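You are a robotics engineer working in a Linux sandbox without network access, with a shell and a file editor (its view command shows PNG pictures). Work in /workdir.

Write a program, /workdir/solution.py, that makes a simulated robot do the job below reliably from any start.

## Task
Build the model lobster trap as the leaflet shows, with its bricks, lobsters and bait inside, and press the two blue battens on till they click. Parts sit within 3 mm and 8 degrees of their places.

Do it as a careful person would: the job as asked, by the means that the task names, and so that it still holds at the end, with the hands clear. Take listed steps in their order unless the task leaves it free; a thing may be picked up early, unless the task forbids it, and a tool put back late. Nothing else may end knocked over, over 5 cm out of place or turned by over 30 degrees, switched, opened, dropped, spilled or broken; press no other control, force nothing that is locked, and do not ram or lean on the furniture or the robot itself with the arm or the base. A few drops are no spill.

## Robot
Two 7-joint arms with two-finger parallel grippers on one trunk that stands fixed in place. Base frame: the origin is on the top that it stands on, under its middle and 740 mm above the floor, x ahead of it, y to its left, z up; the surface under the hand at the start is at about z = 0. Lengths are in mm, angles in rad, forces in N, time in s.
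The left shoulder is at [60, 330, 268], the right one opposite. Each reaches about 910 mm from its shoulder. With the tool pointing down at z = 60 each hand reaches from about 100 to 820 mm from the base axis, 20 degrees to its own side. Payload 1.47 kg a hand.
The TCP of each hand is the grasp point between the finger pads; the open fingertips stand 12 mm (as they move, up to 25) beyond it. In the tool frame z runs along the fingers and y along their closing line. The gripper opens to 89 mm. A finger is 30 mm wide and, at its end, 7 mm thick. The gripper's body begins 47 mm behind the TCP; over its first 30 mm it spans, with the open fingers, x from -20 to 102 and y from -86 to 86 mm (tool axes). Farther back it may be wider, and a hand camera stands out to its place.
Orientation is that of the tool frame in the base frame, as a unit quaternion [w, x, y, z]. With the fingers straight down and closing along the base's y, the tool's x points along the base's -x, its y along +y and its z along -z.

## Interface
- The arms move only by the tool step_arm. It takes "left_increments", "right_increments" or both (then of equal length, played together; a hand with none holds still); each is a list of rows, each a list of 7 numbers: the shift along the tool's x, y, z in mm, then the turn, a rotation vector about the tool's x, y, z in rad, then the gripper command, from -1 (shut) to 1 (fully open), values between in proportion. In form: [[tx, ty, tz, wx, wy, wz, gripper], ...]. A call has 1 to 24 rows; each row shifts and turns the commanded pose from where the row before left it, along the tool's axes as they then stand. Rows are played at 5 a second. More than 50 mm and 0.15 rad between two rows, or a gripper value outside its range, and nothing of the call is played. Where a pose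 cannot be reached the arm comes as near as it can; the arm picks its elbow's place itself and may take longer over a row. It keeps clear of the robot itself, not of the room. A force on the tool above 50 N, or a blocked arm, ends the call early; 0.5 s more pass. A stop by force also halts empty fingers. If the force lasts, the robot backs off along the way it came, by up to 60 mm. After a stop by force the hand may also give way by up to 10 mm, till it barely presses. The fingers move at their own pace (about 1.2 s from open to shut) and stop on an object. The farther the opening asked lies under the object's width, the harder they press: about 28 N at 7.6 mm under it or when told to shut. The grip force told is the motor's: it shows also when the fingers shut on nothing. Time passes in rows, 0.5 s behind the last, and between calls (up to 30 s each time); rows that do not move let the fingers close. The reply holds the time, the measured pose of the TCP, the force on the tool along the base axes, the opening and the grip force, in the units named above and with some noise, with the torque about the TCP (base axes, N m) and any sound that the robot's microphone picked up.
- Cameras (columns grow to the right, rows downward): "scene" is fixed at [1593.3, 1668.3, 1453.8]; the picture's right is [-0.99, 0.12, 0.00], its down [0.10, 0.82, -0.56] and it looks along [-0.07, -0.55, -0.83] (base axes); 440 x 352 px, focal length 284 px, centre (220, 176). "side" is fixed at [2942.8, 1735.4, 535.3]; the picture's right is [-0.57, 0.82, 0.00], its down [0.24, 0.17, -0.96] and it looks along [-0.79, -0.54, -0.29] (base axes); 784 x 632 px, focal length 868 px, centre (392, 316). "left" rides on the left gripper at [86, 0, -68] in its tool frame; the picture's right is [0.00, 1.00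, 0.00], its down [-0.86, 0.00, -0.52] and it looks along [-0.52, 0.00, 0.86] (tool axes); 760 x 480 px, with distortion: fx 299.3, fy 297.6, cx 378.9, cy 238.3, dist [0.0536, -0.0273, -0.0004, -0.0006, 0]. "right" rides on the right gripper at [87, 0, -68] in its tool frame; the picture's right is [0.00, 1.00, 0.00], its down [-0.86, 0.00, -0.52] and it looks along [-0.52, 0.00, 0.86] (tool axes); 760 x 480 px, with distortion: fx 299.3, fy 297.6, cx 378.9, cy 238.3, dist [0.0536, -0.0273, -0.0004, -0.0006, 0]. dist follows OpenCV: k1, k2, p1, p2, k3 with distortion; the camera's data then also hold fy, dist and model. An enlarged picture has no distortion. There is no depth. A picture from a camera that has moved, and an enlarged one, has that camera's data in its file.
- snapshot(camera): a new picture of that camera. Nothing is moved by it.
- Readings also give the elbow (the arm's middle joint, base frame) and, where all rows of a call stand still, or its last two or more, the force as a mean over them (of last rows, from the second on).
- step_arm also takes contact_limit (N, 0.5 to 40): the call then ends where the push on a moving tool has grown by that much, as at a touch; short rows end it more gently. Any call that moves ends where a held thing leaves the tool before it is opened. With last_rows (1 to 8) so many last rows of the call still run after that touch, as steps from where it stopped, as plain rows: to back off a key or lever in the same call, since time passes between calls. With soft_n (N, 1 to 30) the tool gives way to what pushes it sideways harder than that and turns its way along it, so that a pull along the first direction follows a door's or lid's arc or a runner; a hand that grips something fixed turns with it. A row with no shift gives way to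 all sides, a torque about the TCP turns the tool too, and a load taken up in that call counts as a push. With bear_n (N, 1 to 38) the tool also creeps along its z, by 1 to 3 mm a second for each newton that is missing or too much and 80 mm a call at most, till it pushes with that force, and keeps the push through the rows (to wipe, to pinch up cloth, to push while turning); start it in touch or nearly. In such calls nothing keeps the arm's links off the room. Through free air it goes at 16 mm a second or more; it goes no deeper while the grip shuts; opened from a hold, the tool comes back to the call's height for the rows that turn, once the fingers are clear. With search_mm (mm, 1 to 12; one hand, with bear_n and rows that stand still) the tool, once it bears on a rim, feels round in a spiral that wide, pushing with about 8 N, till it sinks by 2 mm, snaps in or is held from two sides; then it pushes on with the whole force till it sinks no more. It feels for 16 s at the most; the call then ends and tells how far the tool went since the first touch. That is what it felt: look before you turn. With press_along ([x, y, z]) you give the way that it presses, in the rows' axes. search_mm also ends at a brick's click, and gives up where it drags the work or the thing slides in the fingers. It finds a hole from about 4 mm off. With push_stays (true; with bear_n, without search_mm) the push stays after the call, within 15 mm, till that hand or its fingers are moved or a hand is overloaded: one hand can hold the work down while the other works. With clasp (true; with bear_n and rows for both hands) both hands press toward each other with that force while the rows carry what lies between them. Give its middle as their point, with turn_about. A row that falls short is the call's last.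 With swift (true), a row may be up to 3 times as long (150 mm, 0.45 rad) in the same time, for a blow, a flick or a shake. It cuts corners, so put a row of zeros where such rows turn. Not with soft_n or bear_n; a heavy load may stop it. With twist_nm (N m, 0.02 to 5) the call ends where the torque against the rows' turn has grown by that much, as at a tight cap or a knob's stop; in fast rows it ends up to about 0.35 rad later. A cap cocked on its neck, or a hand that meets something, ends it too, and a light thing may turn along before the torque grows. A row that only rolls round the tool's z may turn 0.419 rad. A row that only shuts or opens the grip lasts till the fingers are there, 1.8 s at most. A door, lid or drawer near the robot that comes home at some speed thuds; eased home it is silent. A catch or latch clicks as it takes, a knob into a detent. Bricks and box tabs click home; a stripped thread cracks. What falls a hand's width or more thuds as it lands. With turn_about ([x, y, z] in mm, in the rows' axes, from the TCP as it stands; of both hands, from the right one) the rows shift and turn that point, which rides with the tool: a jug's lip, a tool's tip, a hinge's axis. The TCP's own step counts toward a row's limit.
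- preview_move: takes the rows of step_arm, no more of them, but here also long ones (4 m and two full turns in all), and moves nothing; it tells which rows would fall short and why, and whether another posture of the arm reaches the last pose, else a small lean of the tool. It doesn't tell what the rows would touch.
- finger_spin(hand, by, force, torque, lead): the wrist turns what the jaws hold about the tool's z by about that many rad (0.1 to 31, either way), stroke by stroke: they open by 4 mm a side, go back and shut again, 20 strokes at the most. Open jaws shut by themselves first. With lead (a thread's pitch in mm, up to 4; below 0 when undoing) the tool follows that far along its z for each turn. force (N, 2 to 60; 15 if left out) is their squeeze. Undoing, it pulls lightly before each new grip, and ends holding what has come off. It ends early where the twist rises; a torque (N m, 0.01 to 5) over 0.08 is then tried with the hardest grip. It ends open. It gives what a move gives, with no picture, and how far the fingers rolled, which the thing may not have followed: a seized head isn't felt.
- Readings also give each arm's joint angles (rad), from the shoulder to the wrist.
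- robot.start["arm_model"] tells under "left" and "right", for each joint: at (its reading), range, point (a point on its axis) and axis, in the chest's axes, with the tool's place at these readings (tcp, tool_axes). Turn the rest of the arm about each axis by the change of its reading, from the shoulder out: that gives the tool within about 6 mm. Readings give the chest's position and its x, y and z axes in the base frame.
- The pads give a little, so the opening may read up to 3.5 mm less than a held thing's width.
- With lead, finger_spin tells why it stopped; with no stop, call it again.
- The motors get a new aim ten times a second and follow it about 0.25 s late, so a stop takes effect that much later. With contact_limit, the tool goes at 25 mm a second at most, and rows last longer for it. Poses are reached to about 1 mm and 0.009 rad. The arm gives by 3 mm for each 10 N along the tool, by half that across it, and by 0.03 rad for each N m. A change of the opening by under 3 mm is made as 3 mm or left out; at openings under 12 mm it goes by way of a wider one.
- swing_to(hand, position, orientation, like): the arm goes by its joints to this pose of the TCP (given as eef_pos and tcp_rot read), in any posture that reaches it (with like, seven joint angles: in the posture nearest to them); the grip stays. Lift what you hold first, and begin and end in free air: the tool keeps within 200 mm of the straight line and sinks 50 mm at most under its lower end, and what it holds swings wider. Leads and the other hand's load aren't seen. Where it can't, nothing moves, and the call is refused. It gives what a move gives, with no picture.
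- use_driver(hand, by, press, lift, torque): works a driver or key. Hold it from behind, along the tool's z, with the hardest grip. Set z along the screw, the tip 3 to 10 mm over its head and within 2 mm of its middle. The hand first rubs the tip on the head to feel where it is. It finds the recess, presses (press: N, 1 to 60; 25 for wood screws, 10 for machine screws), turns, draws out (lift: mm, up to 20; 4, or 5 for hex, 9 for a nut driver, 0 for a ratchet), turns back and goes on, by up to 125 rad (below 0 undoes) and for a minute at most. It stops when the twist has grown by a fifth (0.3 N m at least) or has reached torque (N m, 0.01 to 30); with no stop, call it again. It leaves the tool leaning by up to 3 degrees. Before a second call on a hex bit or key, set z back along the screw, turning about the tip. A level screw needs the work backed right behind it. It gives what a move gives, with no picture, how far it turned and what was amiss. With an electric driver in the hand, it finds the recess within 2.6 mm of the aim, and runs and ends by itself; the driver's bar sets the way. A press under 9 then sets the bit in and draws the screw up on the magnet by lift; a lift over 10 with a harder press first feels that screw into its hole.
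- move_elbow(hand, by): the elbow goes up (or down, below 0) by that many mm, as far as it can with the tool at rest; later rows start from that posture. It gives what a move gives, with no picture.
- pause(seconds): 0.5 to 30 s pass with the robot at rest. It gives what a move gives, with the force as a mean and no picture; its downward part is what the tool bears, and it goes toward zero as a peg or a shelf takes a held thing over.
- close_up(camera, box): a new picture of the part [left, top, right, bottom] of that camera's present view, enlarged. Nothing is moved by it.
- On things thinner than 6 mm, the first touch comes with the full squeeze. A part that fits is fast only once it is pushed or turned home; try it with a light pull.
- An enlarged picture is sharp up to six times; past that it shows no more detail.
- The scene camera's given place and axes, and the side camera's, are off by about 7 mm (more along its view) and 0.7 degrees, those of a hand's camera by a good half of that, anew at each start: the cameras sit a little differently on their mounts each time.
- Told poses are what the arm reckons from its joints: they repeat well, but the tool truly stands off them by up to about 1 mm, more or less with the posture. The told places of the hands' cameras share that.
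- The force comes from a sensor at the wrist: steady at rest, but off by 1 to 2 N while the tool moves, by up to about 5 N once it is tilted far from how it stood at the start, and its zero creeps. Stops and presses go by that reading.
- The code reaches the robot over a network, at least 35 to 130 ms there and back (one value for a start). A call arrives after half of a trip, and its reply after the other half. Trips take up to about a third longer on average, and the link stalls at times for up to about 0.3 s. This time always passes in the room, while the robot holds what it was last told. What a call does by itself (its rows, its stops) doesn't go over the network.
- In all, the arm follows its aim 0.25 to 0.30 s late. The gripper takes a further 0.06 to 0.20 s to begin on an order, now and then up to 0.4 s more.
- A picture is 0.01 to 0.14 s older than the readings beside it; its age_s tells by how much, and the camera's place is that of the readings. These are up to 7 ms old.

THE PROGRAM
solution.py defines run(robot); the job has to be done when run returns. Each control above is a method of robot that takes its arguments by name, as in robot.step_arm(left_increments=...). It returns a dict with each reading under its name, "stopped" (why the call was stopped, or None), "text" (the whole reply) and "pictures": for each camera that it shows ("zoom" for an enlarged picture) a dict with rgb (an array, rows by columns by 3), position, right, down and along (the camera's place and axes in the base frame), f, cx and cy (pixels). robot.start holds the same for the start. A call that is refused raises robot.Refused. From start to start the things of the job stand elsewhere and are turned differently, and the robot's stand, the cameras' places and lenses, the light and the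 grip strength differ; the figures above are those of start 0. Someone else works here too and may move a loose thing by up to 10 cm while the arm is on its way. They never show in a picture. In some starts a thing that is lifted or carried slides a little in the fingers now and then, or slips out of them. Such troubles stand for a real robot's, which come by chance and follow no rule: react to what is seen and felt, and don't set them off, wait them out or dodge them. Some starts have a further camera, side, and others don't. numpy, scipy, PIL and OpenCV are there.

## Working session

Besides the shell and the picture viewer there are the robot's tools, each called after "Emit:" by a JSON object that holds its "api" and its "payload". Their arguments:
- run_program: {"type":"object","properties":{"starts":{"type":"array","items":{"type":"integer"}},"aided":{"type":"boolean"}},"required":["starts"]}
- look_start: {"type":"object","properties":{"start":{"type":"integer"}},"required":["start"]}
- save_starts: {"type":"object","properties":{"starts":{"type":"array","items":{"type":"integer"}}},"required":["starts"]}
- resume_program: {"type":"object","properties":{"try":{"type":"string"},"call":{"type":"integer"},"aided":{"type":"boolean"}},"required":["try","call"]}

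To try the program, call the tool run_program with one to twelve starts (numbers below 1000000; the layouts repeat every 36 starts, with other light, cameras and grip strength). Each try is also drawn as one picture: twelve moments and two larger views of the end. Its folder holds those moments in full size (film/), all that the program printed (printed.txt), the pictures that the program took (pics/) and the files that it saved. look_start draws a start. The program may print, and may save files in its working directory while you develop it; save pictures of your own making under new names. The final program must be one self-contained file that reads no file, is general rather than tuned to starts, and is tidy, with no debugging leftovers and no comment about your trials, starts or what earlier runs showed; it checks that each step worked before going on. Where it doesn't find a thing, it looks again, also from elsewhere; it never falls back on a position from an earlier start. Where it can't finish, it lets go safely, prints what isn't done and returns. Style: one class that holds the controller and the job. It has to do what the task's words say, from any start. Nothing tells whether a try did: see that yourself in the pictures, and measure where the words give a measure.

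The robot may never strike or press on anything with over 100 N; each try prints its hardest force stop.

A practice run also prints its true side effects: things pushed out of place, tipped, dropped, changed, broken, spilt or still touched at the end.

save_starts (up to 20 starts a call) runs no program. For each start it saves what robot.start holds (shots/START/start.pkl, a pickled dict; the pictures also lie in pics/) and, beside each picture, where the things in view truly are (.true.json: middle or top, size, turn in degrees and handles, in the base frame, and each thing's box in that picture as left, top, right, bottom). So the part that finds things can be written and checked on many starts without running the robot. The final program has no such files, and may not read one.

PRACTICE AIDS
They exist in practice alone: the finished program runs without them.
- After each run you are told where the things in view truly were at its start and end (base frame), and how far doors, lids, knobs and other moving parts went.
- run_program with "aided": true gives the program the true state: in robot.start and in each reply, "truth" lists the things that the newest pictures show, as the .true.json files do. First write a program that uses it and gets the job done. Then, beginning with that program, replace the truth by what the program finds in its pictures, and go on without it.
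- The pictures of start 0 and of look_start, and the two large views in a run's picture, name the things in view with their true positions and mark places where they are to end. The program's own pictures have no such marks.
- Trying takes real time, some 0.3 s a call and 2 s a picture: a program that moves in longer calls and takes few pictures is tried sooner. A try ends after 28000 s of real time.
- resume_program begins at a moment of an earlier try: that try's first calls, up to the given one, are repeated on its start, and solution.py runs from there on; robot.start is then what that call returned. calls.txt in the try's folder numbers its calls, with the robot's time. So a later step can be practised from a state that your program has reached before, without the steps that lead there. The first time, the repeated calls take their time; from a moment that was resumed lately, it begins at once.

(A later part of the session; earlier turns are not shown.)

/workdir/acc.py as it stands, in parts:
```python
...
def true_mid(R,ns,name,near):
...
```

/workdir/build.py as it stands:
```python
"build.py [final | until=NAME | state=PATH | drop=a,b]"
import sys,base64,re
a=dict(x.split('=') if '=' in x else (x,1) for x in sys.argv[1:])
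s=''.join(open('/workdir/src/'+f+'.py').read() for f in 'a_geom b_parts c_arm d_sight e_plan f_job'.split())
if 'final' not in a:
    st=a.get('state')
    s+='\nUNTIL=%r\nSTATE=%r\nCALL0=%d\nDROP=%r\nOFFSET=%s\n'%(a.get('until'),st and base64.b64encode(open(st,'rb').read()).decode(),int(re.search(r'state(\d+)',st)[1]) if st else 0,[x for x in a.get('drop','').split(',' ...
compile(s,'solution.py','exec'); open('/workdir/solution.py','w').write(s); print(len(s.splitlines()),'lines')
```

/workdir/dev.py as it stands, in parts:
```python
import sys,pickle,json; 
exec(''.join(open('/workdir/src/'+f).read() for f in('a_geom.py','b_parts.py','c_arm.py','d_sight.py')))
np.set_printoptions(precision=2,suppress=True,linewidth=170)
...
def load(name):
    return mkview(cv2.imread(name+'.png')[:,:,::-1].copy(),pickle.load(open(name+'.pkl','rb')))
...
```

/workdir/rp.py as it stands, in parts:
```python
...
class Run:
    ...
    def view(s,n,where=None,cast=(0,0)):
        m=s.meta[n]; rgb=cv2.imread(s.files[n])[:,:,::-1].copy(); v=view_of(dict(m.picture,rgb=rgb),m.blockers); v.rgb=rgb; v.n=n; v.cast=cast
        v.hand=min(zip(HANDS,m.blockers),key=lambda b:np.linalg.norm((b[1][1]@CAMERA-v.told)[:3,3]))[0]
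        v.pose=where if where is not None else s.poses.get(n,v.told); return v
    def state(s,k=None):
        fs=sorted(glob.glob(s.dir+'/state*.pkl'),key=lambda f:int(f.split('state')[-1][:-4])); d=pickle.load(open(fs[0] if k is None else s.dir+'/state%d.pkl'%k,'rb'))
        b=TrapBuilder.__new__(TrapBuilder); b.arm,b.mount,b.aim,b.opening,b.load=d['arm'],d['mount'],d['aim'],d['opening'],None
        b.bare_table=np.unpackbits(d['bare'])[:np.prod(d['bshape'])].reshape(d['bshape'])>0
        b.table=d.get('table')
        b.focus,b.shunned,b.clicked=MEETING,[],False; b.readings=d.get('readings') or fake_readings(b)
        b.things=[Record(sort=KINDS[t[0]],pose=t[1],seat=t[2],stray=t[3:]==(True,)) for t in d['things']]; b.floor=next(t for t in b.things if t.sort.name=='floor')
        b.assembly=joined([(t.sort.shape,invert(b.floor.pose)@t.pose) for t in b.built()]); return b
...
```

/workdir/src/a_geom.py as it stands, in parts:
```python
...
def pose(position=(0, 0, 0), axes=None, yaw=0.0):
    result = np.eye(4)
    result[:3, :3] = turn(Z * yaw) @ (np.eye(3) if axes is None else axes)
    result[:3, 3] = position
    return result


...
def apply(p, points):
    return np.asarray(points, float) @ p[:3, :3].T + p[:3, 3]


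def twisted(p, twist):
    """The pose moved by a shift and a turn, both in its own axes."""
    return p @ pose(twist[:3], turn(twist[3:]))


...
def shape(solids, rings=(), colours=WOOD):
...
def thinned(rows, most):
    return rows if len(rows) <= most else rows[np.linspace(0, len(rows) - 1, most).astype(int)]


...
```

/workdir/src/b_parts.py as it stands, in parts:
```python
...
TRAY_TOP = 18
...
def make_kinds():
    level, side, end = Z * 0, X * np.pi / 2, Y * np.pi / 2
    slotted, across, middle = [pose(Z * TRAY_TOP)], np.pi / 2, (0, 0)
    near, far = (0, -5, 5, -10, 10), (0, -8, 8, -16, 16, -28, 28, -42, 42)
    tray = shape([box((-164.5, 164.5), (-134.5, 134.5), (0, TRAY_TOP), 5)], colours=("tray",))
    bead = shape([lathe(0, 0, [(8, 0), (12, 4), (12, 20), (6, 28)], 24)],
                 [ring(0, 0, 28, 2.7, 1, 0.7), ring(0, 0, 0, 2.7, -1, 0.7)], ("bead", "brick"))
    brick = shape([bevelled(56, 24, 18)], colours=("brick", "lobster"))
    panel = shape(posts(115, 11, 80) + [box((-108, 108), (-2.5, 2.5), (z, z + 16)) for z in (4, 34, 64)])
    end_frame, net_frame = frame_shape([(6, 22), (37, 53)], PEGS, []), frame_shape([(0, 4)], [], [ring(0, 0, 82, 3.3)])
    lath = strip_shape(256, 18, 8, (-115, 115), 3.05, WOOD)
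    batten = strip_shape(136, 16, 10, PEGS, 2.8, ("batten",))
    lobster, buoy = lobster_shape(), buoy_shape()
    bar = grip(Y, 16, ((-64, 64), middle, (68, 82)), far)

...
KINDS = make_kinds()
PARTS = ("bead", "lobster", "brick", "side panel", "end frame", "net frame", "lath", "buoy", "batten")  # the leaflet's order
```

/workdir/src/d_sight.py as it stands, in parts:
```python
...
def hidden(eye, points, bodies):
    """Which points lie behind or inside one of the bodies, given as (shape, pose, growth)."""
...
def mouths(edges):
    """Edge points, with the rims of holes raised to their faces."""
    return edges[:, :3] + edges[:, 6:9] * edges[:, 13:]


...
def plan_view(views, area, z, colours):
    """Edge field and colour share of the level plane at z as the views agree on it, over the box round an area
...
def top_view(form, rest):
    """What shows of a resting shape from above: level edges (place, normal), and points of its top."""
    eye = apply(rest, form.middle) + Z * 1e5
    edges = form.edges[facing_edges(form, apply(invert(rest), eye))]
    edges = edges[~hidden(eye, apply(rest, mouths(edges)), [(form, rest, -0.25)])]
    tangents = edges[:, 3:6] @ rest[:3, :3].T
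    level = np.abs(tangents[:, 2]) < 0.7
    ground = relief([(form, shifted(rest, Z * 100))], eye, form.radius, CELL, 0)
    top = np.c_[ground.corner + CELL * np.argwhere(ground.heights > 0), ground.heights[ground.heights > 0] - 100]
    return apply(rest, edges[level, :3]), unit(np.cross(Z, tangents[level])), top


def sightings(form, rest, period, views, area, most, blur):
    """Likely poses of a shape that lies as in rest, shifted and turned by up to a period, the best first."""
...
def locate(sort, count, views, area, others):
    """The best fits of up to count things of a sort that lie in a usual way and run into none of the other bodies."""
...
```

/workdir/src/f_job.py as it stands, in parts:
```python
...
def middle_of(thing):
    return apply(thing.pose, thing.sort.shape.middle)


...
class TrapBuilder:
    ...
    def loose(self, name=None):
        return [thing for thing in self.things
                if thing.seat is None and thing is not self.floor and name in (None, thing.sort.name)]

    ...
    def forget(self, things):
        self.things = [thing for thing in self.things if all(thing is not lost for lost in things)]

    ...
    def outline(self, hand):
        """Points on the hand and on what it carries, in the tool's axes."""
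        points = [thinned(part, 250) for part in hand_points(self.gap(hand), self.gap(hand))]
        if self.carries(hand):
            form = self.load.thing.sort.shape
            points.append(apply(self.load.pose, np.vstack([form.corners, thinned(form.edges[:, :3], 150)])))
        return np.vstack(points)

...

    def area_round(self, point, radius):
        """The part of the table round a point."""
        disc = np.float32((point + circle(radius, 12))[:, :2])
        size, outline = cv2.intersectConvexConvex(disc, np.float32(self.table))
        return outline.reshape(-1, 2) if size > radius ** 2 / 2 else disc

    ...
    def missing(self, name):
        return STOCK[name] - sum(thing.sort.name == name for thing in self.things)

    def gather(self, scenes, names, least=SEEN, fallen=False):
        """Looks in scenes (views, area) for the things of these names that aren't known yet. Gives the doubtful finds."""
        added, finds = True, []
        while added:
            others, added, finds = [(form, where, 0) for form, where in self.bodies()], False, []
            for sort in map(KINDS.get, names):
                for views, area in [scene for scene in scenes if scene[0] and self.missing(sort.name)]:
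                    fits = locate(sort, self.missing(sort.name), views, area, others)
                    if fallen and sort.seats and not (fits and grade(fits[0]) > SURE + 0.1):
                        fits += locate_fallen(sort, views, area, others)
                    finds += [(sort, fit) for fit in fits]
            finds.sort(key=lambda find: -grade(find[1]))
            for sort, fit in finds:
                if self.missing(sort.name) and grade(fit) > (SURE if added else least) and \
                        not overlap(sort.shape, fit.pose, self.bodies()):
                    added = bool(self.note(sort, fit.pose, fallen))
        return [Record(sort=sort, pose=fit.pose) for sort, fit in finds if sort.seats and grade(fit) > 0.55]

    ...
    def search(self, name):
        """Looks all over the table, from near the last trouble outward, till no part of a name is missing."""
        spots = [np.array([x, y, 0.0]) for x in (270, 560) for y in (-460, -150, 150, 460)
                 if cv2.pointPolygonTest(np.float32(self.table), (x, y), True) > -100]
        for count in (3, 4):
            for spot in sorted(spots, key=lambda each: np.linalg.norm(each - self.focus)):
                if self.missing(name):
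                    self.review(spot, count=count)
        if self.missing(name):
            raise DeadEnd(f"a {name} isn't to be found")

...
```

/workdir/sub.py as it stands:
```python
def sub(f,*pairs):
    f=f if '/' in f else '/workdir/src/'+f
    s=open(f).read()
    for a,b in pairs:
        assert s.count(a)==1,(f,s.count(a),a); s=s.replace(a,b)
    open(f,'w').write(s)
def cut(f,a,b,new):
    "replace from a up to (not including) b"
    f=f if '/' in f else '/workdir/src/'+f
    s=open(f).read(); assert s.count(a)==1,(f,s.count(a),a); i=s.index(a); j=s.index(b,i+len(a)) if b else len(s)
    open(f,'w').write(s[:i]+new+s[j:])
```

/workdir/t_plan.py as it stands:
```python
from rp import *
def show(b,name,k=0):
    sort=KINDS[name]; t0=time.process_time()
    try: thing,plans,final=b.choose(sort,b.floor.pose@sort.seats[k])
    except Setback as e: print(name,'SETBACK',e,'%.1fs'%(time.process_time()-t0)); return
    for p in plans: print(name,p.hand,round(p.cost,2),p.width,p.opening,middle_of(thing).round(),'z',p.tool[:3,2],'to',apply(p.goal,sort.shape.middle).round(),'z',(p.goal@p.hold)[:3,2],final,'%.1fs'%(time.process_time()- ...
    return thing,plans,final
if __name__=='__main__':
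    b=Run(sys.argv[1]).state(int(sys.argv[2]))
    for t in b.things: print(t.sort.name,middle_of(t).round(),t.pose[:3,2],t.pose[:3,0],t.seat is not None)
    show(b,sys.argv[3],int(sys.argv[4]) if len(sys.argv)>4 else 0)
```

View /workdir/v/a.png

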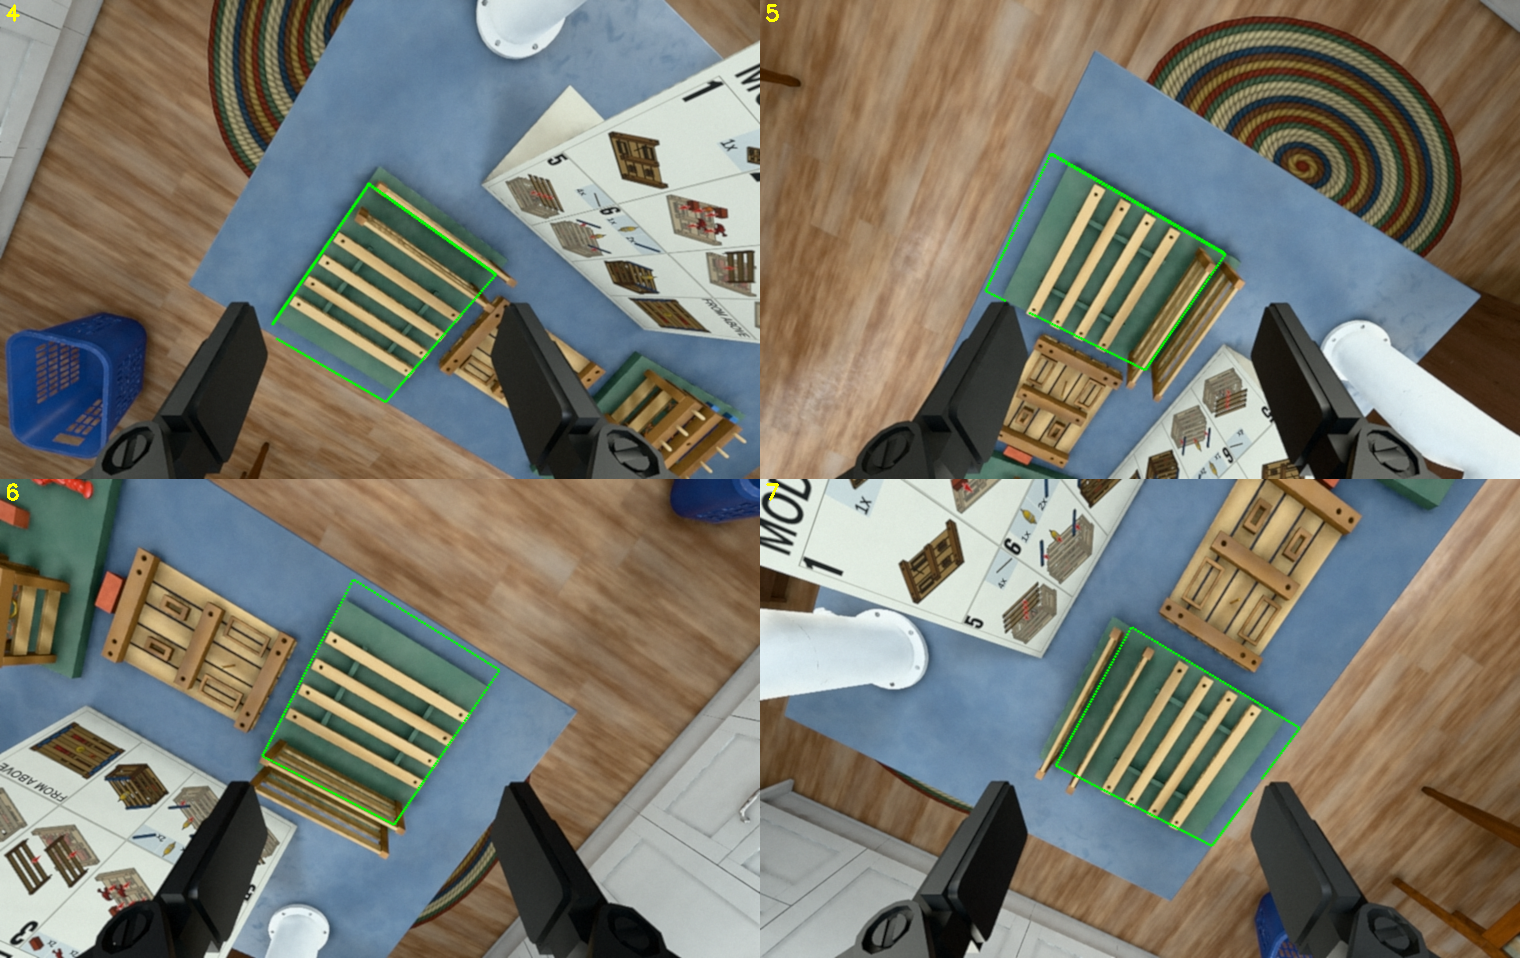

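```bash
cd /workdir && cat > t19.py <<'E'
"tray finding in the wide views, and stock in the tray views"
from rp import *
for run in sys.argv[1:]:
    R=Run(run); f=sorted(glob.glob(R.dir+'/state*.pkl'),key=lambda f:int(f.split('state')[-1][:-4]))[0]; d=pickle.load(open(f,'rb')); b=R.state()
    vs=[R.view(n) for n in range(8)]
    for v in vs: v.pose=twisted(v.told,b.mount[v.hand]); v.cast=d['cast'][v.hand]
    others=[(t.sort.shape,t.pose,0) for t in b.things if t.sort.name in('floor','leaflet')]
    fits=locate(KINDS['tray'],2,vs,b.table,others)
    print(run,' '.join('%.2f/%.2f%s'%(f.share,f.tint,f.pose[:2,3].round()) for f in fits),'| was',*[t.pose[:2,3].round() for t in b.loose('tray')])
E
python - <<'E'
from sub import *
sub('b_parts.py',('''colours=("tray",))
''','''colours=("tray",))
    tray.inner = thinned(tray.edges[:, :3], 60) * (0.95, 0.94, 0) + Z * (TRAY_TOP - 2)
'''))
E
python t19.py 014_start{0,2,3,5,7,8,9,22,23}
```

```text
014_start0 0.70/0.82[521. 365.] 0.65/0.68[ 523. -232.] | was [521. 364.] [ 523. -232.]
014_start2 0.78/0.79[521. 262.] 0.72/0.68[ 526. -353.] | was [521. 262.] [ 556. -384.]
014_start3 0.80/0.77[251. 202.] 0.76/0.73[ 687. -208.] | was [251. 201.] [ 687. -209.]
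014_start5 0.77/0.83[520. 314.] 0.74/0.70[ 529. -270.] | was [520. 314.] [ 529. -271.]
014_start7 0.76/0.76[512. 365.] 0.72/0.67[ 524. -245.] | was [512. 365.] [ 525. -245.]
014_start8 0.78/0.79[519. 165.] 0.72/0.69[ 522. -426.] | was [519. 165.] [ 523. -426.]
014_start9 0.77/0.80[506. 376.] 0.70/0.67[ 521. -235.] | was [506. 376.] [ 553. -235.]
014_start22 0.78/0.68[ 523. -251.] 0.73/0.79[504. 371.] | was [ 523. -251.] [504. 372.]
014_start23 0.74/0.76[252. 201.] 0.72/0.69[ 670. -202.] | was [252. 202.] [ 670. -202.]
```

```bash
cd /workdir && cat > t18.py <<'E'
from t_plan import *
R=Run('014_start2'); b=R.state(); d=pickle.load(open(R.dir+'/state46.pkl','rb')); vs=[R.view(n) for n in (15,16,17)]
for v in vs: v.pose=twisted(v.told,b.mount[v.hand]); v.cast=d['cast'][v.hand]
sort=KINDS['side panel']; area=b.area_round(np.array([520,-352,0]),340)
for s,w in sightings(sort.shape,sort.usual[0],np.pi,vs,area,12,0.6)[:24]: print(round(s,2),w[:3,3].round(),w[:2,0])
p,n,t=top_view(sort.shape,sort.usual[0]); print(np.median(p[:,2]),len(p),len(t))
pl=plan_view(vs,area,np.median(p[:,2]),sort.shape.hue)
im=np.dstack([np.hypot(pl[...,0],pl[...,1]),pl[...,2]+.5,pl[...,2]+.5])
cv2.imwrite('v/a.png',cv2.resize(np.hstack([im[...,0],im[...,1]])*255,None,fx=2.5,fy=2.5))
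print(area.min(0))
E
python t18.py;  grep "locate" runs/014_start2/log.txt | grep "side p\|lath" | cut -c1-200
```

```text
0.79 [ 435. -355.   18.] [0. 1.]
0.72 [ 435. -352.   18.] [0.03 1.  ]
0.7 [ 435. -355.   18.] [-0.03  1.  ]
0.7 [ 525. -345.   18.] [0. 1.]
0.7 [ 525. -362.   18.] [0. 1.]
0.69 [ 525. -345.   18.] [0.03 1.  ]
0.68 [ 605. -362.   18.] [0. 1.]
0.68 [ 605. -347.   18.] [0. 1.]
0.66 [ 525. -362.   18.] [0.03 1.  ]
0.65 [ 525. -362.   18.] [-0.03  1.  ]
0.65 [ 605. -345.   18.] [0.03 1.  ]
0.65 [ 568. -362.   18.] [0. 1.]
0.65 [ 568. -345.   18.] [0. 1.]
0.64 [ 605. -362.   18.] [0.03 1.  ]
0.63 [ 525. -347.   18.] [-0.03  1.  ]
0.63 [ 385. -355.   18.] [0.03 1.  ]
0.63 [ 565. -362.   18.] [-0.03  1.  ]
0.62 [ 382. -367.   18.] [0.03 1.  ]
0.62 [ 605. -362.   18.] [-0.03  1.  ]
0.62 [ 385. -355.   18.] [0. 1.]
0.62 [ 565. -345.   18.] [0.03 1.  ]
0.61 [ 565. -347.   18.] [-0.03  1.  ]
0.61 [ 432. -360.   18.] [0.07 1.  ]
0.61 [ 605. -347.   18.] [-0.03  1.  ]
68.0 576 212
[ 180.   -652.26]
46 118 21 200   locate #7 side panel [12, 13, 14] 0.21/0.88[731. 282.  52.] 0.22/0.74[727. 166.  52.]
46 118 23 204   locate #8 side panel [15, 16, 17] 0.79/0.69[ 434. -353.   51.] 0.26/0.74[ 534. -345.   52.] 0.26/0.53[ 393. -343.   52.]
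46 118 28 218   locate #13 lath [12, 13, 14] 0.38/0.92[736. 246.  30.] 0.17/0.64[726. 334.  30.]
46 118 30 222   locate #14 lath [15, 16, 17] 0.97/0.90[ 492. -354.   30.] 0.80/0.89[ 538. -354.   29.] 0.76/0.89[ 630. -354.   29.] 0.76/0.90[ 584. -354.   29.] 0.38/0.82[ 378. -356.   30.]
46 118 37 241   locate #17 side panel [12, 13, 14] 0.21/0.88[731. 282.  52.]
46 118 39 244   locate #18 side panel [15, 16, 17] 0.39/0.57[ 386. -355.   52.] 0.17/0.53[ 534. -346.   52.] 0.13/0.18[ 572. -363.   52.]
164 371 55 697      locate #83 side panel [58, 59, 60] 0.23/0.89[ 731. -100.   52.] 0.10/0.11[ 612. -314.   52.]
173 393 61 739       locate #85 side panel [61, 62, 63] 0.20/0.88[729. -90.  52.]
181 411 67 774      locate #90 side panel [64, 65, 66] 0.91/0.74[ 384. -352.   52.] 0.26/0.31[ 384. -328.   52.] 0.21/0.05[ 436. -332.   52.][ WARN:0@1.490] global loadsave.cpp:1063 imwrite_ Unsupported depth image for selected encoder is fallbacked to CV_8U.
```

View /workdir/v/a.png

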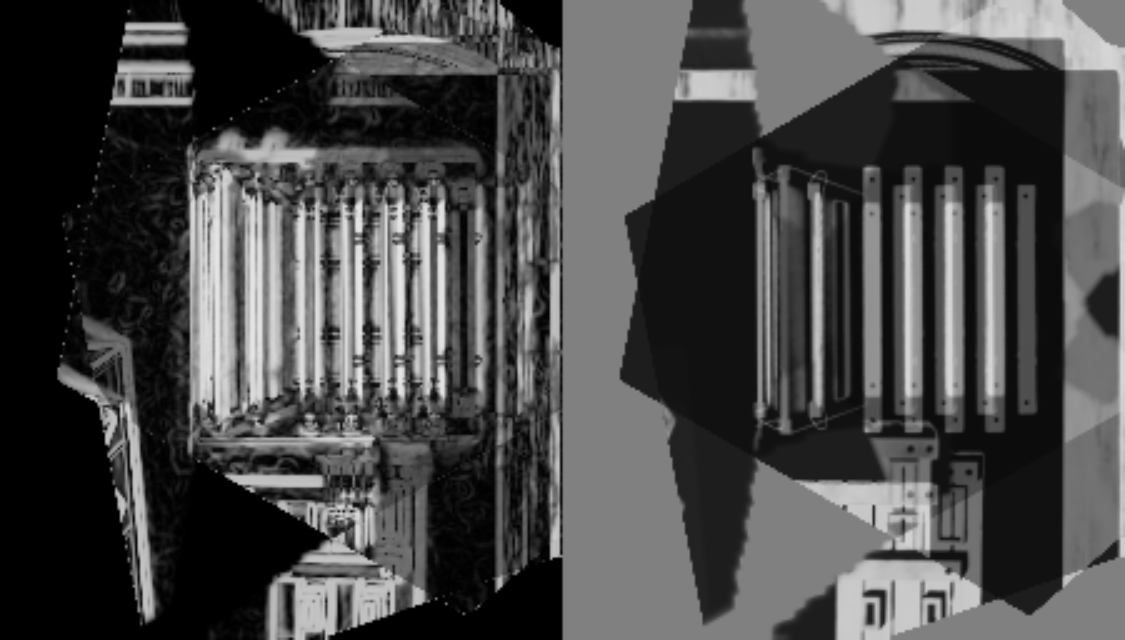

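```bash
cd /workdir && python - <<'E'
from sub import *
sub('d_sight.py',('''    edges = edges[~hidden(eye, apply(rest, mouths(edges)), [(form, rest, -0.25)])]
''','''    for above, growth in ((0, -0.25), (20, 0.5)):
        edges = edges[~hidden(eye, apply(rest, mouths(edges)) + Z * above, [(form, rest, growth)])]
'''))
E
cat > t20.py <<'E'
"replay the survey's stock-taking offline"
from acc import *
for run in sys.argv[1:]:
    R=Run(run); f=sorted(glob.glob(R.dir+'/state*.pkl'),key=lambda f:int(f.split('state')[-1][:-4]))[0]; d=pickle.load(open(f,'rb')); b=R.state(); t0=time.process_time()
    L=open(R.dir+'/log.txt').read().split('STATE')[0]; sets=sorted(set(re.findall(r'locate .*lath \[([\d, ]+)\]',L))); scenes=[]
    trays=b.loose('tray'); b.forget([t for t in b.loose() if t.sort.name!='leaflet'])
    for s in sets:
        vs=[R.view(int(n)) for n in s.split(',')]
        for v in vs: v.pose=twisted(v.told,b.mount[v.hand]); v.cast=d['cast'][v.hand]
        mid=np.mean([v.pose[:3,3] for v in vs],0); tray=min(trays,key=lambda t:np.linalg.norm(middle_of(t)-mid)); scenes.append((vs,b.area_round(middle_of(tray),340)))
    b.gather(scenes,PARTS); out=[]
    for t in b.loose():
        if t.sort.seats:
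            m=true_mid(R,[v.n for s in scenes for v in s[0]],t.sort.name,middle_of(t))
            if m is None and t.sort.name!='batten' or m is not None and np.linalg.norm((m-middle_of(t))[:2])>3: out.append('%s %s %s'%(t.sort.name,middle_of(t).round(),m))
    print(run,'missing',[n for n in PARTS for k in range(b.missing(n))],out,'%.0fs'%(time.process_time()-t0),flush=True)
E
python t18.py 2>/dev/null | head -8; python t20.py 014_start{0,2,3,5} & python t20.py 014_start{7,8,9,22,23}; wait
```

```text
0.86 [ 435. -352.   18.] [0. 1.]
0.81 [ 385. -352.   18.] [0. 1.]
0.76 [ 435. -355.   18.] [0.03 1.  ]
0.73 [ 438. -352.   18.] [-0.03  1.  ]
0.69 [ 388. -350.   18.] [-0.03  1.  ]
0.69 [ 385. -352.   18.] [0.03 1.  ]
0.62 [ 388. -372.   18.] [-0.03  1.  ]
0.61 [ 390. -352.   18.] [0.07 1.  ]
014_start7 missing [] [] 40s
014_start0 missing [] [] 42s
014_start2 missing [] [] 37s
014_start8 missing [] [] 39s
014_start9 missing ['side panel', 'side panel', 'lath', 'lath', 'lath'] ['lath [737. 298.  30.] None'] 30s
014_start3 missing [] [] 34s
014_start22 missing [] [] 39s
014_start5 missing [] [] 37s
014_start23 missing [] [] 29s
```

```bash
cd /workdir && python - <<'E'
from sub import *
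sub('f_job.py',('''finds += [(sort, fit) for fit in fits]''','''finds += [(sort, fit) for fit in fits if self.inset(apply(fit.pose, sort.shape.middle)) > 10]'''),
('''    def area_round(self, point, radius):''','''    def inset(self, point):
        """How far a point lies inside the table's outline."""
        return cv2.pointPolygonTest(np.float32(self.table), (float(point[0]), float(point[1])), True)

    def area_round(self, point, radius):'''),
('''        spots = [np.array([x, y, 0.0]) for x in (270, 560) for y in (-460, -150, 150, 460)
                 if cv2.pointPolygonTest(np.float32(self.table), (x, y), True) > -100]
''','''        spots = [np.array([x, y, 0.0]) for x in (270, 560) for y in (-460, -150, 150, 460) if self.inset((x, y)) > -100]
'''))
E
python t20.py 014_start9 014_start3; python build.py
```

```text
014_start9 missing ['side panel', 'side panel', 'lath', 'lath', 'lath', 'lath'] [] 21s
014_start3 missing [] [] 28s
2169 lines
```

Emit:
{"api": "run_program", "payload": {"starts": [3,9,23,1,4,6,10,11,12], "aided": true}}

```text
start 3: the program ran to its end; ended at 1531 s after 746 calls; force stops 0; side effects: none; picture: runs/015_start3/film.png
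truly, at the start (base frame, mm): trap floor middle [441.0, -24.0, 23.0], turned 143.0 degrees; side panel middle [620.0, -270.0, 52.0], turned 132.0 degrees; side panel middle [583.0, -304.0, 52.0], turned 132.0 degrees; top lath middle [765.0, -139.0, 30.0], turned 132.0 degrees; top lath middle [731.0, -170.0, 30.0], turned 132.0 degrees; top lath middle [697.0, -201.0, 30.0], turned 132.0 degrees; top lath middle [663.0, -232.0, 30.0], turned 132.0 degrees; end frame middle [262.0, 71.0, 61.0], turned 135.0 degrees; end frame middle [198.0, 134.0, 61.0], turned 135.0 degrees; net frame middle [230.0, 102.0, 53.0], turned 135.0 degrees; ballast brick middle [413.0, 315.0, 12.0], turned -46.0 degrees; toy lobster middle [385.0, 230.0, 21.0], turned 135.0 degrees; ballast brick middle [286.0, 223.0, 27.0], turned 135.0 degrees; toy lobster middle [307.0, 308.0, 21.0], turned 135.0 degrees; bait bead middle [240.0, 276.0, 32.0], turned 135.0 degrees; model buoy middle [205.0, 311.0, 53.0], turned 135.0 degrees
truly, at the end (base frame, mm): trap floor middle [445.0, -23.0, 23.0], turned 144.0 degrees; side panel middle [398.0, -87.0, 55.0], turned 144.0 degrees; side panel middle [492.0, 41.0, 55.0], turned 144.0 degrees; top lath middle [414.0, -66.0, 107.0], turned 144.0 degrees; top lath middle [434.0, -36.0, 107.0], turned -36.0 degrees; top lath middle [456.0, -8.0, 107.0], turned -36.0 degrees; top lath middle [477.0, 21.0, 107.0], turned 144.0 degrees; end frame middle [538.0, -91.0, 64.0], turned 144.0 degrees; end frame middle [352.0, 45.0, 64.0], turned 144.0 degrees; net frame middle [445.0, -23.0, 56.0], turned 144.0 degrees; ballast brick middle [461.0, -100.0, 15.0], turned 143.0 degrees; toy lobster middle [421.0, 39.0, 19.0], turned 143.0 degrees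; ballast brick middle [523.0, -15.0, 15.0], turned 144.0 degrees; toy lobster middle [378.0, -19.0, 19.0], turned 144.0 degrees; bait bead middle [492.0, -57.0, 20.0], turned -58.0 degrees; model buoy middle [446.0, -23.0, 138.0], turned -148.0 degrees
Stopped because there is no free way for the arm. Not fitted: batten.

start 9: the program ran to its end; ended at 919 s after 477 calls; force stops 0; side effects: none; picture: runs/015_start9/film.png
truly, at the start (base frame, mm): trap floor middle [505.0, 66.0, 23.0], turned 89.0 degrees; side panel middle [428.0, -235.0, 52.0], turned 90.0 degrees; side panel middle [378.0, -235.0, 52.0], turned 90.0 degrees; top lath middle [624.0, -235.0, 30.0], turned 90.0 degrees; top lath middle [578.0, -235.0, 30.0], turned 90.0 degrees; top lath middle [532.0, -235.0, 30.0], turned 90.0 degrees; top lath middle [486.0, -235.0, 30.0], turned 90.0 degrees; end frame middle [430.0, 269.0, 61.0], turned 95.0 degrees; end frame middle [422.0, 359.0, 61.0], turned 95.0 degrees; net frame middle [426.0, 314.0, 53.0], turned 95.0 degrees; ballast brick middle [512.0, 214.0, 9.0], turned 178.0 degrees; toy lobster middle [627.0, 313.0, 21.0], turned 95.0 degrees; ballast brick middle [546.0, 370.0, 27.0], turned 95.0 degrees; toy lobster middle [617.0, 422.0, 21.0], turned 95.0 degrees; bait bead middle [530.0, 434.0, 32.0], turned 41.0 degrees; model buoy middle [540.0, 490.0, 53.0], turned 95.0 degrees
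truly, at the end (base frame, mm): trap floor middle [505.0, 66.0, 23.0], turned 89.0 degrees; side panel middle [585.0, 65.0, 55.0], turned 89.0 degrees; side panel middle [425.0, 68.0, 55.0], turned 89.0 degrees; top lath middle [452.0, 67.0, 107.0], turned 89.0 degrees; top lath middle [488.0, 67.0, 107.0], turned 89.0 degrees; top lath middle [524.0, 66.0, 107.0], turned 89.0 degrees; top lath middle [560.0, 66.0, 107.0], turned 89.0 degrees; end frame middle [507.0, 181.0, 64.0], turned 89.0 degrees; end frame middle [504.0, -49.0, 64.0], turned -91.0 degrees; net frame middle [506.0, 66.0, 56.0], turned 89.0 degrees; ballast brick middle [451.0, 10.0, 15.0], turned -91.0 degrees; toy lobster middle [470.0, 123.0, 19.0], turned 89.0 degrees; ballast brick middle [558.0, 8.0, 15.0], turned 89.0 degrees; toy lobster middle [542.0, 121.0, 19.0], turned 88.0 degrees; bait bead middle [505.0, 8.0, 20.0], turned -140.0 degrees; model buoy middle [506.0, 65.0, 138.0], turned 175.0 degrees

start 23: the program ran to its end; ended at 1095 s after 584 calls; force stops 0; side effects: none; picture: runs/015_start23/film.png
truly, at the start (base frame, mm): trap floor middle [461.0, 7.0, 23.0], turned -129.0 degrees; side panel middle [614.0, -275.0, 52.0], turned 142.0 degrees; side panel middle [583.0, -315.0, 52.0], turned 142.0 degrees; top lath middle [733.0, -120.0, 30.0], turned 142.0 degrees; top lath middle [705.0, -157.0, 30.0], turned 142.0 degrees; top lath middle [677.0, -193.0, 30.0], turned 142.0 degrees; top lath middle [649.0, -230.0, 30.0], turned 142.0 degrees; end frame middle [262.0, 71.0, 61.0], turned 135.0 degrees; end frame middle [198.0, 134.0, 61.0], turned 135.0 degrees; net frame middle [230.0, 103.0, 53.0], turned 135.0 degrees; ballast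 brick middle [359.0, 127.0, 27.0], turned 125.0 degrees; toy lobster middle [385.0, 230.0, 21.0], turned 135.0 degrees; ballast brick middle [286.0, 223.0, 27.0], turned 135.0 degrees; toy lobster middle [307.0, 308.0, 21.0], turned 135.0 degrees; bait bead middle [240.0, 276.0, 32.0], turned 135.0 degrees; model buoy middle [205.0, 311.0, 53.0], turned 135.0 degrees
truly, at the end (base frame, mm): trap floor middle [461.0, 7.0, 23.0], turned -129.0 degrees; side panel middle [523.0, -43.0, 55.0], turned 51.0 degrees; side panel middle [399.0, 58.0, 55.0], turned 51.0 degrees; top lath middle [503.0, -26.0, 107.0], turned -129.0 degrees; top lath middle [475.0, -3.0, 107.0], turned -129.0 degrees; top lath middle [447.0, 19.0, 107.0], turned -129.0 degrees; top lath middle [420.0, 42.0, 107.0], turned -129.0 degrees; end frame middle [534.0, 97.0, 64.0], turned 51.0 degrees; end frame middle [389.0, -82.0, 64.0], turned 51.0 degrees; net frame middle [461.0, 7.0, 56.0], turned -129.0 degrees; ballast brick middle [457.0, 85.0, 15.0], turned -129.0 degrees; toy lobster middle [398.0, -13.0, 19.0], turned -130.0 degrees; ballast brick middle [538.0, 18.0, 15.0], turned 50.0 degrees; toy lobster middle [453.0, -59.0, 19.0], turned -130.0 degrees; bait bead middle [498.0, 52.0, 20.0], turned 59.0 degrees; model buoy middle [461.0, 8.0, 138.0], turned 122.0 degrees
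Stopped because swing_to was refused: it found no way there; nothing moved. Not fitted: batten.

start 1: the program ran to its end; ended at 867 s after 464 calls; force stops 0; side effects: none; picture: runs/015_start1/film.png
truly, at the start (base frame, mm): trap floor middle [495.0, 60.0, 23.0], turned 79.0 degrees; side panel middle [436.0, -247.0, 52.0], turned 88.0 degrees; side panel middle [386.0, -245.0, 52.0], turned 88.0 degrees; top lath middle [632.0, -255.0, 30.0], turned 88.0 degrees; top lath middle [586.0, -253.0, 30.0], turned 88.0 degrees; top lath middle [540.0, -251.0, 30.0], turned 88.0 degrees; top lath middle [494.0, -249.0, 30.0], turned 88.0 degrees; end frame middle [404.0, 261.0, 61.0], turned 91.0 degrees; end frame middle [403.0, 351.0, 61.0], turned 91.0 degrees; net frame middle [403.0, 306.0, 53.0], turned 91.0 degrees; ballast brick middle [690.0, 332.0, 9.0], turned 86.0 degrees; toy lobster middle [604.0, 288.0, 21.0], turned 91.0 degrees; ballast brick middle [514.0, 315.0, 27.0], turned -28.0 degrees; toy lobster middle [602.0, 398.0, 21.0], turned 91.0 degrees; bait bead middle [508.0, 397.0, 32.0], turned -115.0 degrees; model buoy middle [532.0, 472.0, 53.0], turned 91.0 degrees
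truly, at the end (base frame, mm): trap floor middle [495.0, 60.0, 23.0], turned 79.0 degrees; side panel middle [574.0, 45.0, 55.0], turned 79.0 degrees; side panel middle [417.0, 74.0, 55.0], turned -101.0 degrees; top lath middle [514.0, 56.0, 107.0], turned 79.0 degrees; top lath middle [443.0, 70.0, 107.0], turned -101.0 degrees; top lath middle [549.0, 49.0, 107.0], turned 79.0 degrees; top lath middle [478.0, 62.0, 107.0], turned 79.0 degrees; end frame middle [517.0, 172.0, 64.0], turned 79.0 degrees; end frame middle [474.0, -54.0, 64.0], turned 79.0 degrees; net frame middle [496.0, 60.0, 56.0], turned 79.0 degrees; ballast brick middle [536.0, -6.0, 15.0], turned 79.0 degrees; toy lobster middle [471.0, 121.0, 19.0], turned 80.0 degrees; ballast brick middle [433.0, 13.0, 15.0], turned -100.0 degrees; toy lobster middle [541.0, 108.0, 19.0], turned 79.0 degrees; bait bead middle [484.0, 3.0, 20.0], turned 67.0 degrees; model buoy middle [496.0, 59.0, 138.0], turned -168.0 degrees

start 4: the program ran to its end; ended at 971 s after 511 calls; force stops 0; side effects: none; picture: runs/015_start4/film.png
truly, at the start (base frame, mm): trap floor middle [511.0, 76.0, 23.0], turned 95.0 degrees; side panel middle [448.0, -253.0, 52.0], turned 90.0 degrees; side panel middle [398.0, -253.0, 52.0], turned 90.0 degrees; top lath middle [644.0, -253.0, 30.0], turned 90.0 degrees; top lath middle [598.0, -253.0, 30.0], turned 90.0 degrees; top lath middle [552.0, -253.0, 30.0], turned 90.0 degrees; top lath middle [506.0, -253.0, 30.0], turned 90.0 degrees; end frame middle [435.0, 265.0, 61.0], turned 90.0 degrees; end frame middle [435.0, 355.0, 61.0], turned 90.0 degrees; net frame middle [435.0, 310.0, 53.0], turned 90.0 degrees; ballast brick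 middle [560.0, 270.0, 27.0], turned 90.0 degrees; toy lobster middle [635.0, 290.0, 21.0], turned 90.0 degrees; ballast brick middle [560.0, 355.0, 27.0], turned 90.0 degrees; toy lobster middle [635.0, 400.0, 21.0], turned 90.0 degrees; bait bead middle [561.0, 414.0, 32.0], turned -80.0 degrees; model buoy middle [619.0, 574.0, 15.0], turned -1.0 degrees
truly, at the end (base frame, mm): trap floor middle [512.0, 75.0, 23.0], turned 94.0 degrees; side panel middle [592.0, 82.0, 55.0], turned -86.0 degrees; side panel middle [433.0, 69.0, 55.0], turned 94.0 degrees; top lath middle [458.0, 71.0, 107.0], turned 94.0 degrees; top lath middle [495.0, 74.0, 107.0], turned 94.0 degrees; top lath middle [565.0, 79.0, 107.0], turned 94.0 degrees; top lath middle [530.0, 77.0, 107.0], turned 94.0 degrees; end frame middle [521.0, -39.0, 64.0], turned -86.0 degrees; end frame middle [503.0, 190.0, 64.0], turned 94.0 degrees; net frame middle [512.0, 76.0, 56.0], turned -86.0 degrees; ballast brick middle [463.0, 14.0, 15.0], turned 94.0 degrees; toy lobster middle [472.0, 128.0, 19.0], turned 94.0 degrees; ballast brick middle [569.0, 21.0, 15.0], turned 94.0 degrees; toy lobster middle [543.0, 134.0, 19.0], turned 94.0 degrees; bait bead middle [517.0, 18.0, 20.0], turned 117.0 degrees; model buoy middle [512.0, 76.0, 138.0], turned -23.0 degrees

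start 6: the program ran to its end; ended at 958 s after 503 calls; force stops 0; side effects: none; picture: runs/015_start6/film.png
truly, at the start (base frame, mm): trap floor middle [563.0, 51.0, 23.0], turned 5.0 degrees; side panel middle [450.0, -249.0, 52.0], turned 88.0 degrees; side panel middle [400.0, -247.0, 52.0], turned 88.0 degrees; top lath middle [646.0, -255.0, 30.0], turned 88.0 degrees; top lath middle [600.0, -254.0, 30.0], turned 88.0 degrees; top lath middle [554.0, -252.0, 30.0], turned 88.0 degrees; top lath middle [508.0, -251.0, 30.0], turned 88.0 degrees; end frame middle [435.0, 265.0, 61.0], turned 90.0 degrees; end frame middle [435.0, 355.0, 61.0], turned 90.0 degrees; net frame middle [435.0, 310.0, 53.0], turned 90.0 degrees; ballast brick middle [560.0, 270.0, 27.0], turned 90.0 degrees; toy lobster middle [635.0, 290.0, 21.0], turned 90.0 degrees; ballast brick middle [566.0, 328.0, 27.0], turned -169.0 degrees; toy lobster middle [635.0, 400.0, 21.0], turned 90.0 degrees; bait bead middle [539.0, 455.0, 32.0], turned -131.0 degrees; model buoy middle [569.0, 577.0, 15.0], turned -1.0 degrees
truly, at the end (base frame, mm): trap floor middle [563.0, 51.0, 23.0], turned 5.0 degrees; side panel middle [570.0, -29.0, 55.0], turned 5.0 degrees; side panel middle [555.0, 130.0, 55.0], turned 5.0 degrees; top lath middle [565.0, 34.0, 107.0], turned -175.0 degrees; top lath middle [558.0, 104.0, 107.0], turned 5.0 degrees; top lath middle [562.0, 69.0, 107.0], turned -175.0 degrees; top lath middle [568.0, -2.0, 107.0], turned -175.0 degrees; end frame middle [448.0, 41.0, 64.0], turned -175.0 degrees; end frame middle [678.0, 61.0, 64.0], turned 5.0 degrees; net frame middle [562.0, 51.0, 56.0], turned -175.0 degrees; ballast brick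 middle [501.0, 99.0, 15.0], turned 5.0 degrees; toy lobster middle [622.0, 20.0, 19.0], turned 5.0 degrees; ballast brick middle [510.0, -7.0, 15.0], turned 5.0 degrees; toy lobster middle [616.0, 92.0, 19.0], turned 5.0 degrees; bait bead middle [504.0, 45.0, 20.0], turned -24.0 degrees; model buoy middle [563.0, 51.0, 138.0], turned 164.0 degrees

start 10: the program ran to its end; ended at 837 s after 462 calls; force stops 0; side effects: none; picture: runs/015_start10/film.png
truly, at the start (base frame, mm): trap floor middle [473.0, -33.0, 23.0], turned 90.0 degrees; side panel middle [438.0, -322.0, 52.0], turned 87.0 degrees; side panel middle [388.0, -319.0, 52.0], turned 87.0 degrees; top lath middle [634.0, -332.0, 30.0], turned 87.0 degrees; top lath middle [588.0, -330.0, 30.0], turned 87.0 degrees; top lath middle [542.0, -328.0, 30.0], turned 87.0 degrees; top lath middle [496.0, -325.0, 30.0], turned 87.0 degrees; end frame middle [410.0, 168.0, 61.0], turned 88.0 degrees; end frame middle [414.0, 257.0, 61.0], turned 88.0 degrees; net frame middle [412.0, 212.0, 53.0], turned 88.0 degrees; ballast brick middle [681.0, 381.0, 22.0], turned 152.0 degrees; toy lobster middle [611.0, 184.0, 21.0], turned 88.0 degrees; ballast brick middle [528.0, 238.0, 27.0], turned 5.0 degrees; toy lobster middle [616.0, 294.0, 21.0], turned 88.0 degrees; bait bead middle [547.0, 322.0, 32.0], turned 88.0 degrees; model buoy middle [549.0, 372.0, 53.0], turned 88.0 degrees
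truly, at the end (base frame, mm): trap floor middle [473.0, -33.0, 23.0], turned 90.0 degrees; side panel middle [553.0, -33.0, 55.0], turned 90.0 degrees; side panel middle [393.0, -33.0, 55.0], turned 90.0 degrees; top lath middle [491.0, -33.0, 107.0], turned 90.0 degrees; top lath middle [420.0, -34.0, 107.0], turned 90.0 degrees; top lath middle [456.0, -33.0, 107.0], turned 90.0 degrees; top lath middle [528.0, -33.0, 107.0], turned 90.0 degrees; end frame middle [474.0, -148.0, 64.0], turned -90.0 degrees; end frame middle [473.0, 81.0, 64.0], turned 90.0 degrees; net frame middle [473.0, -33.0, 56.0], turned -90.0 degrees; ballast brick middle [420.0, -91.0, 15.0], turned 90.0 degrees; toy lobster middle [438.0, 23.0, 19.0], turned 90.0 degrees; ballast brick middle [526.0, -90.0, 15.0], turned -90.0 degrees; toy lobster middle [509.0, 23.0, 19.0], turned 90.0 degrees; bait bead middle [474.0, -90.0, 20.0], turned -67.0 degrees; model buoy middle [474.0, -34.0, 138.0], turned 105.0 degrees

start 11: the program ran to its end; ended at 1020 s after 527 calls; force stops 0; side effects: none; picture: runs/015_start11/film.png
truly, at the start (base frame, mm): trap floor middle [539.0, 86.0, 23.0], turned -3.0 degrees; side panel middle [429.0, -203.0, 52.0], turned 97.0 degrees; side panel middle [379.0, -209.0, 52.0], turned 97.0 degrees; top lath middle [624.0, -180.0, 30.0], turned 97.0 degrees; top lath middle [578.0, -185.0, 30.0], turned 97.0 degrees; top lath middle [532.0, -191.0, 30.0], turned 97.0 degrees; top lath middle [487.0, -196.0, 30.0], turned 97.0 degrees; end frame middle [435.0, 265.0, 61.0], turned 90.0 degrees; end frame middle [435.0, 355.0, 61.0], turned 90.0 degrees; net frame middle [435.0, 310.0, 53.0], turned 90.0 degrees; ballast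 brick middle [560.0, 270.0, 27.0], turned 90.0 degrees; toy lobster middle [635.0, 290.0, 21.0], turned 90.0 degrees; ballast brick middle [560.0, 355.0, 27.0], turned 90.0 degrees; toy lobster middle [635.0, 400.0, 21.0], turned 90.0 degrees; bait bead middle [565.0, 425.0, 32.0], turned 90.0 degrees; model buoy middle [565.0, 475.0, 53.0], turned 90.0 degrees
truly, at the end (base frame, mm): trap floor middle [538.0, 86.0, 23.0], turned -3.0 degrees; side panel middle [535.0, 7.0, 55.0], turned -3.0 degrees; side panel middle [542.0, 167.0, 55.0], turned 177.0 degrees; top lath middle [539.0, 105.0, 107.0], turned -3.0 degrees; top lath middle [537.0, 69.0, 107.0], turned -3.0 degrees; top lath middle [536.0, 32.0, 107.0], turned 177.0 degrees; top lath middle [541.0, 141.0, 107.0], turned 177.0 degrees; end frame middle [654.0, 81.0, 64.0], turned 177.0 degrees; end frame middle [424.0, 91.0, 64.0], turned 177.0 degrees; net frame middle [539.0, 87.0, 56.0], turned 177.0 degrees; ballast brick middle [484.0, 142.0, 15.0], turned -2.0 degrees; toy lobster middle [596.0, 120.0, 19.0], turned -3.0 degrees; ballast brick middle [479.0, 36.0, 15.0], turned -2.0 degrees; toy lobster middle [593.0, 47.0, 19.0], turned -2.0 degrees; bait bead middle [481.0, 89.0, 20.0], turned 167.0 degrees; model buoy middle [539.0, 87.0, 138.0], turned 113.0 degrees

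start 12: the program ran to its end; ended at 823 s after 358 calls; force stops 0; side effects: none; picture: runs/015_start12/film.png
truly, at the start (base frame, mm): trap floor middle [491.0, -45.0, 23.0], turned 88.0 degrees; side panel middle [437.0, -347.0, 52.0], turned 88.0 degrees; side panel middle [387.0, -345.0, 52.0], turned 88.0 degrees; top lath middle [633.0, -354.0, 30.0], turned 88.0 degrees; top lath middle [587.0, -352.0, 30.0], turned 88.0 degrees; top lath middle [541.0, -351.0, 30.0], turned 88.0 degrees; top lath middle [495.0, -349.0, 30.0], turned 88.0 degrees; end frame middle [440.0, 162.0, 61.0], turned 91.0 degrees; end frame middle [439.0, 252.0, 61.0], turned 91.0 degrees; net frame middle [440.0, 207.0, 53.0], turned 91.0 degrees; ballast brick middle [565.0, 170.0, 27.0], turned 91.0 degrees; toy lobster middle [640.0, 191.0, 21.0], turned 91.0 degrees; ballast brick middle [564.0, 255.0, 27.0], turned 91.0 degrees; toy lobster middle [638.0, 301.0, 21.0], turned 91.0 degrees; bait bead middle [581.0, 350.0, 32.0], turned 64.0 degrees; model buoy middle [639.0, 478.0, 15.0], turned -105.0 degrees
truly, at the end (base frame, mm): trap floor middle [490.0, -44.0, 23.0], turned 88.0 degrees; side panel middle [437.0, -347.0, 52.0], turned 88.0 degrees; side panel middle [387.0, -345.0, 52.0], turned 88.0 degrees; top lath middle [633.0, -354.0, 30.0], turned 88.0 degrees; top lath middle [587.0, -352.0, 30.0], turned 88.0 degrees; top lath middle [541.0, -351.0, 30.0], turned 88.0 degrees; top lath middle [495.0, -349.0, 30.0], turned 88.0 degrees; end frame middle [440.0, 162.0, 61.0], turned 91.0 degrees; end frame middle [439.0, 252.0, 61.0], turned 91.0 degrees; net frame middle [440.0, 207.0, 53.0], turned 91.0 degrees; ballast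 brick middle [565.0, 170.0, 27.0], turned 91.0 degrees; toy lobster middle [456.0, 13.0, 19.0], turned 88.0 degrees; ballast brick middle [565.0, 253.0, 27.0], turned 90.0 degrees; toy lobster middle [528.0, 10.0, 19.0], turned 88.0 degrees; bait bead middle [489.0, -102.0, 20.0], turned 174.0 degrees; model buoy middle [639.0, 478.0, 15.0], turned -105.0 degrees
Stopped because the brick isn't to be seen in the hand. Not fitted: brick, brick, side panel, side panel, end frame, end frame, net frame, lath, lath, lath, lath, buoy, batten, batten.
```

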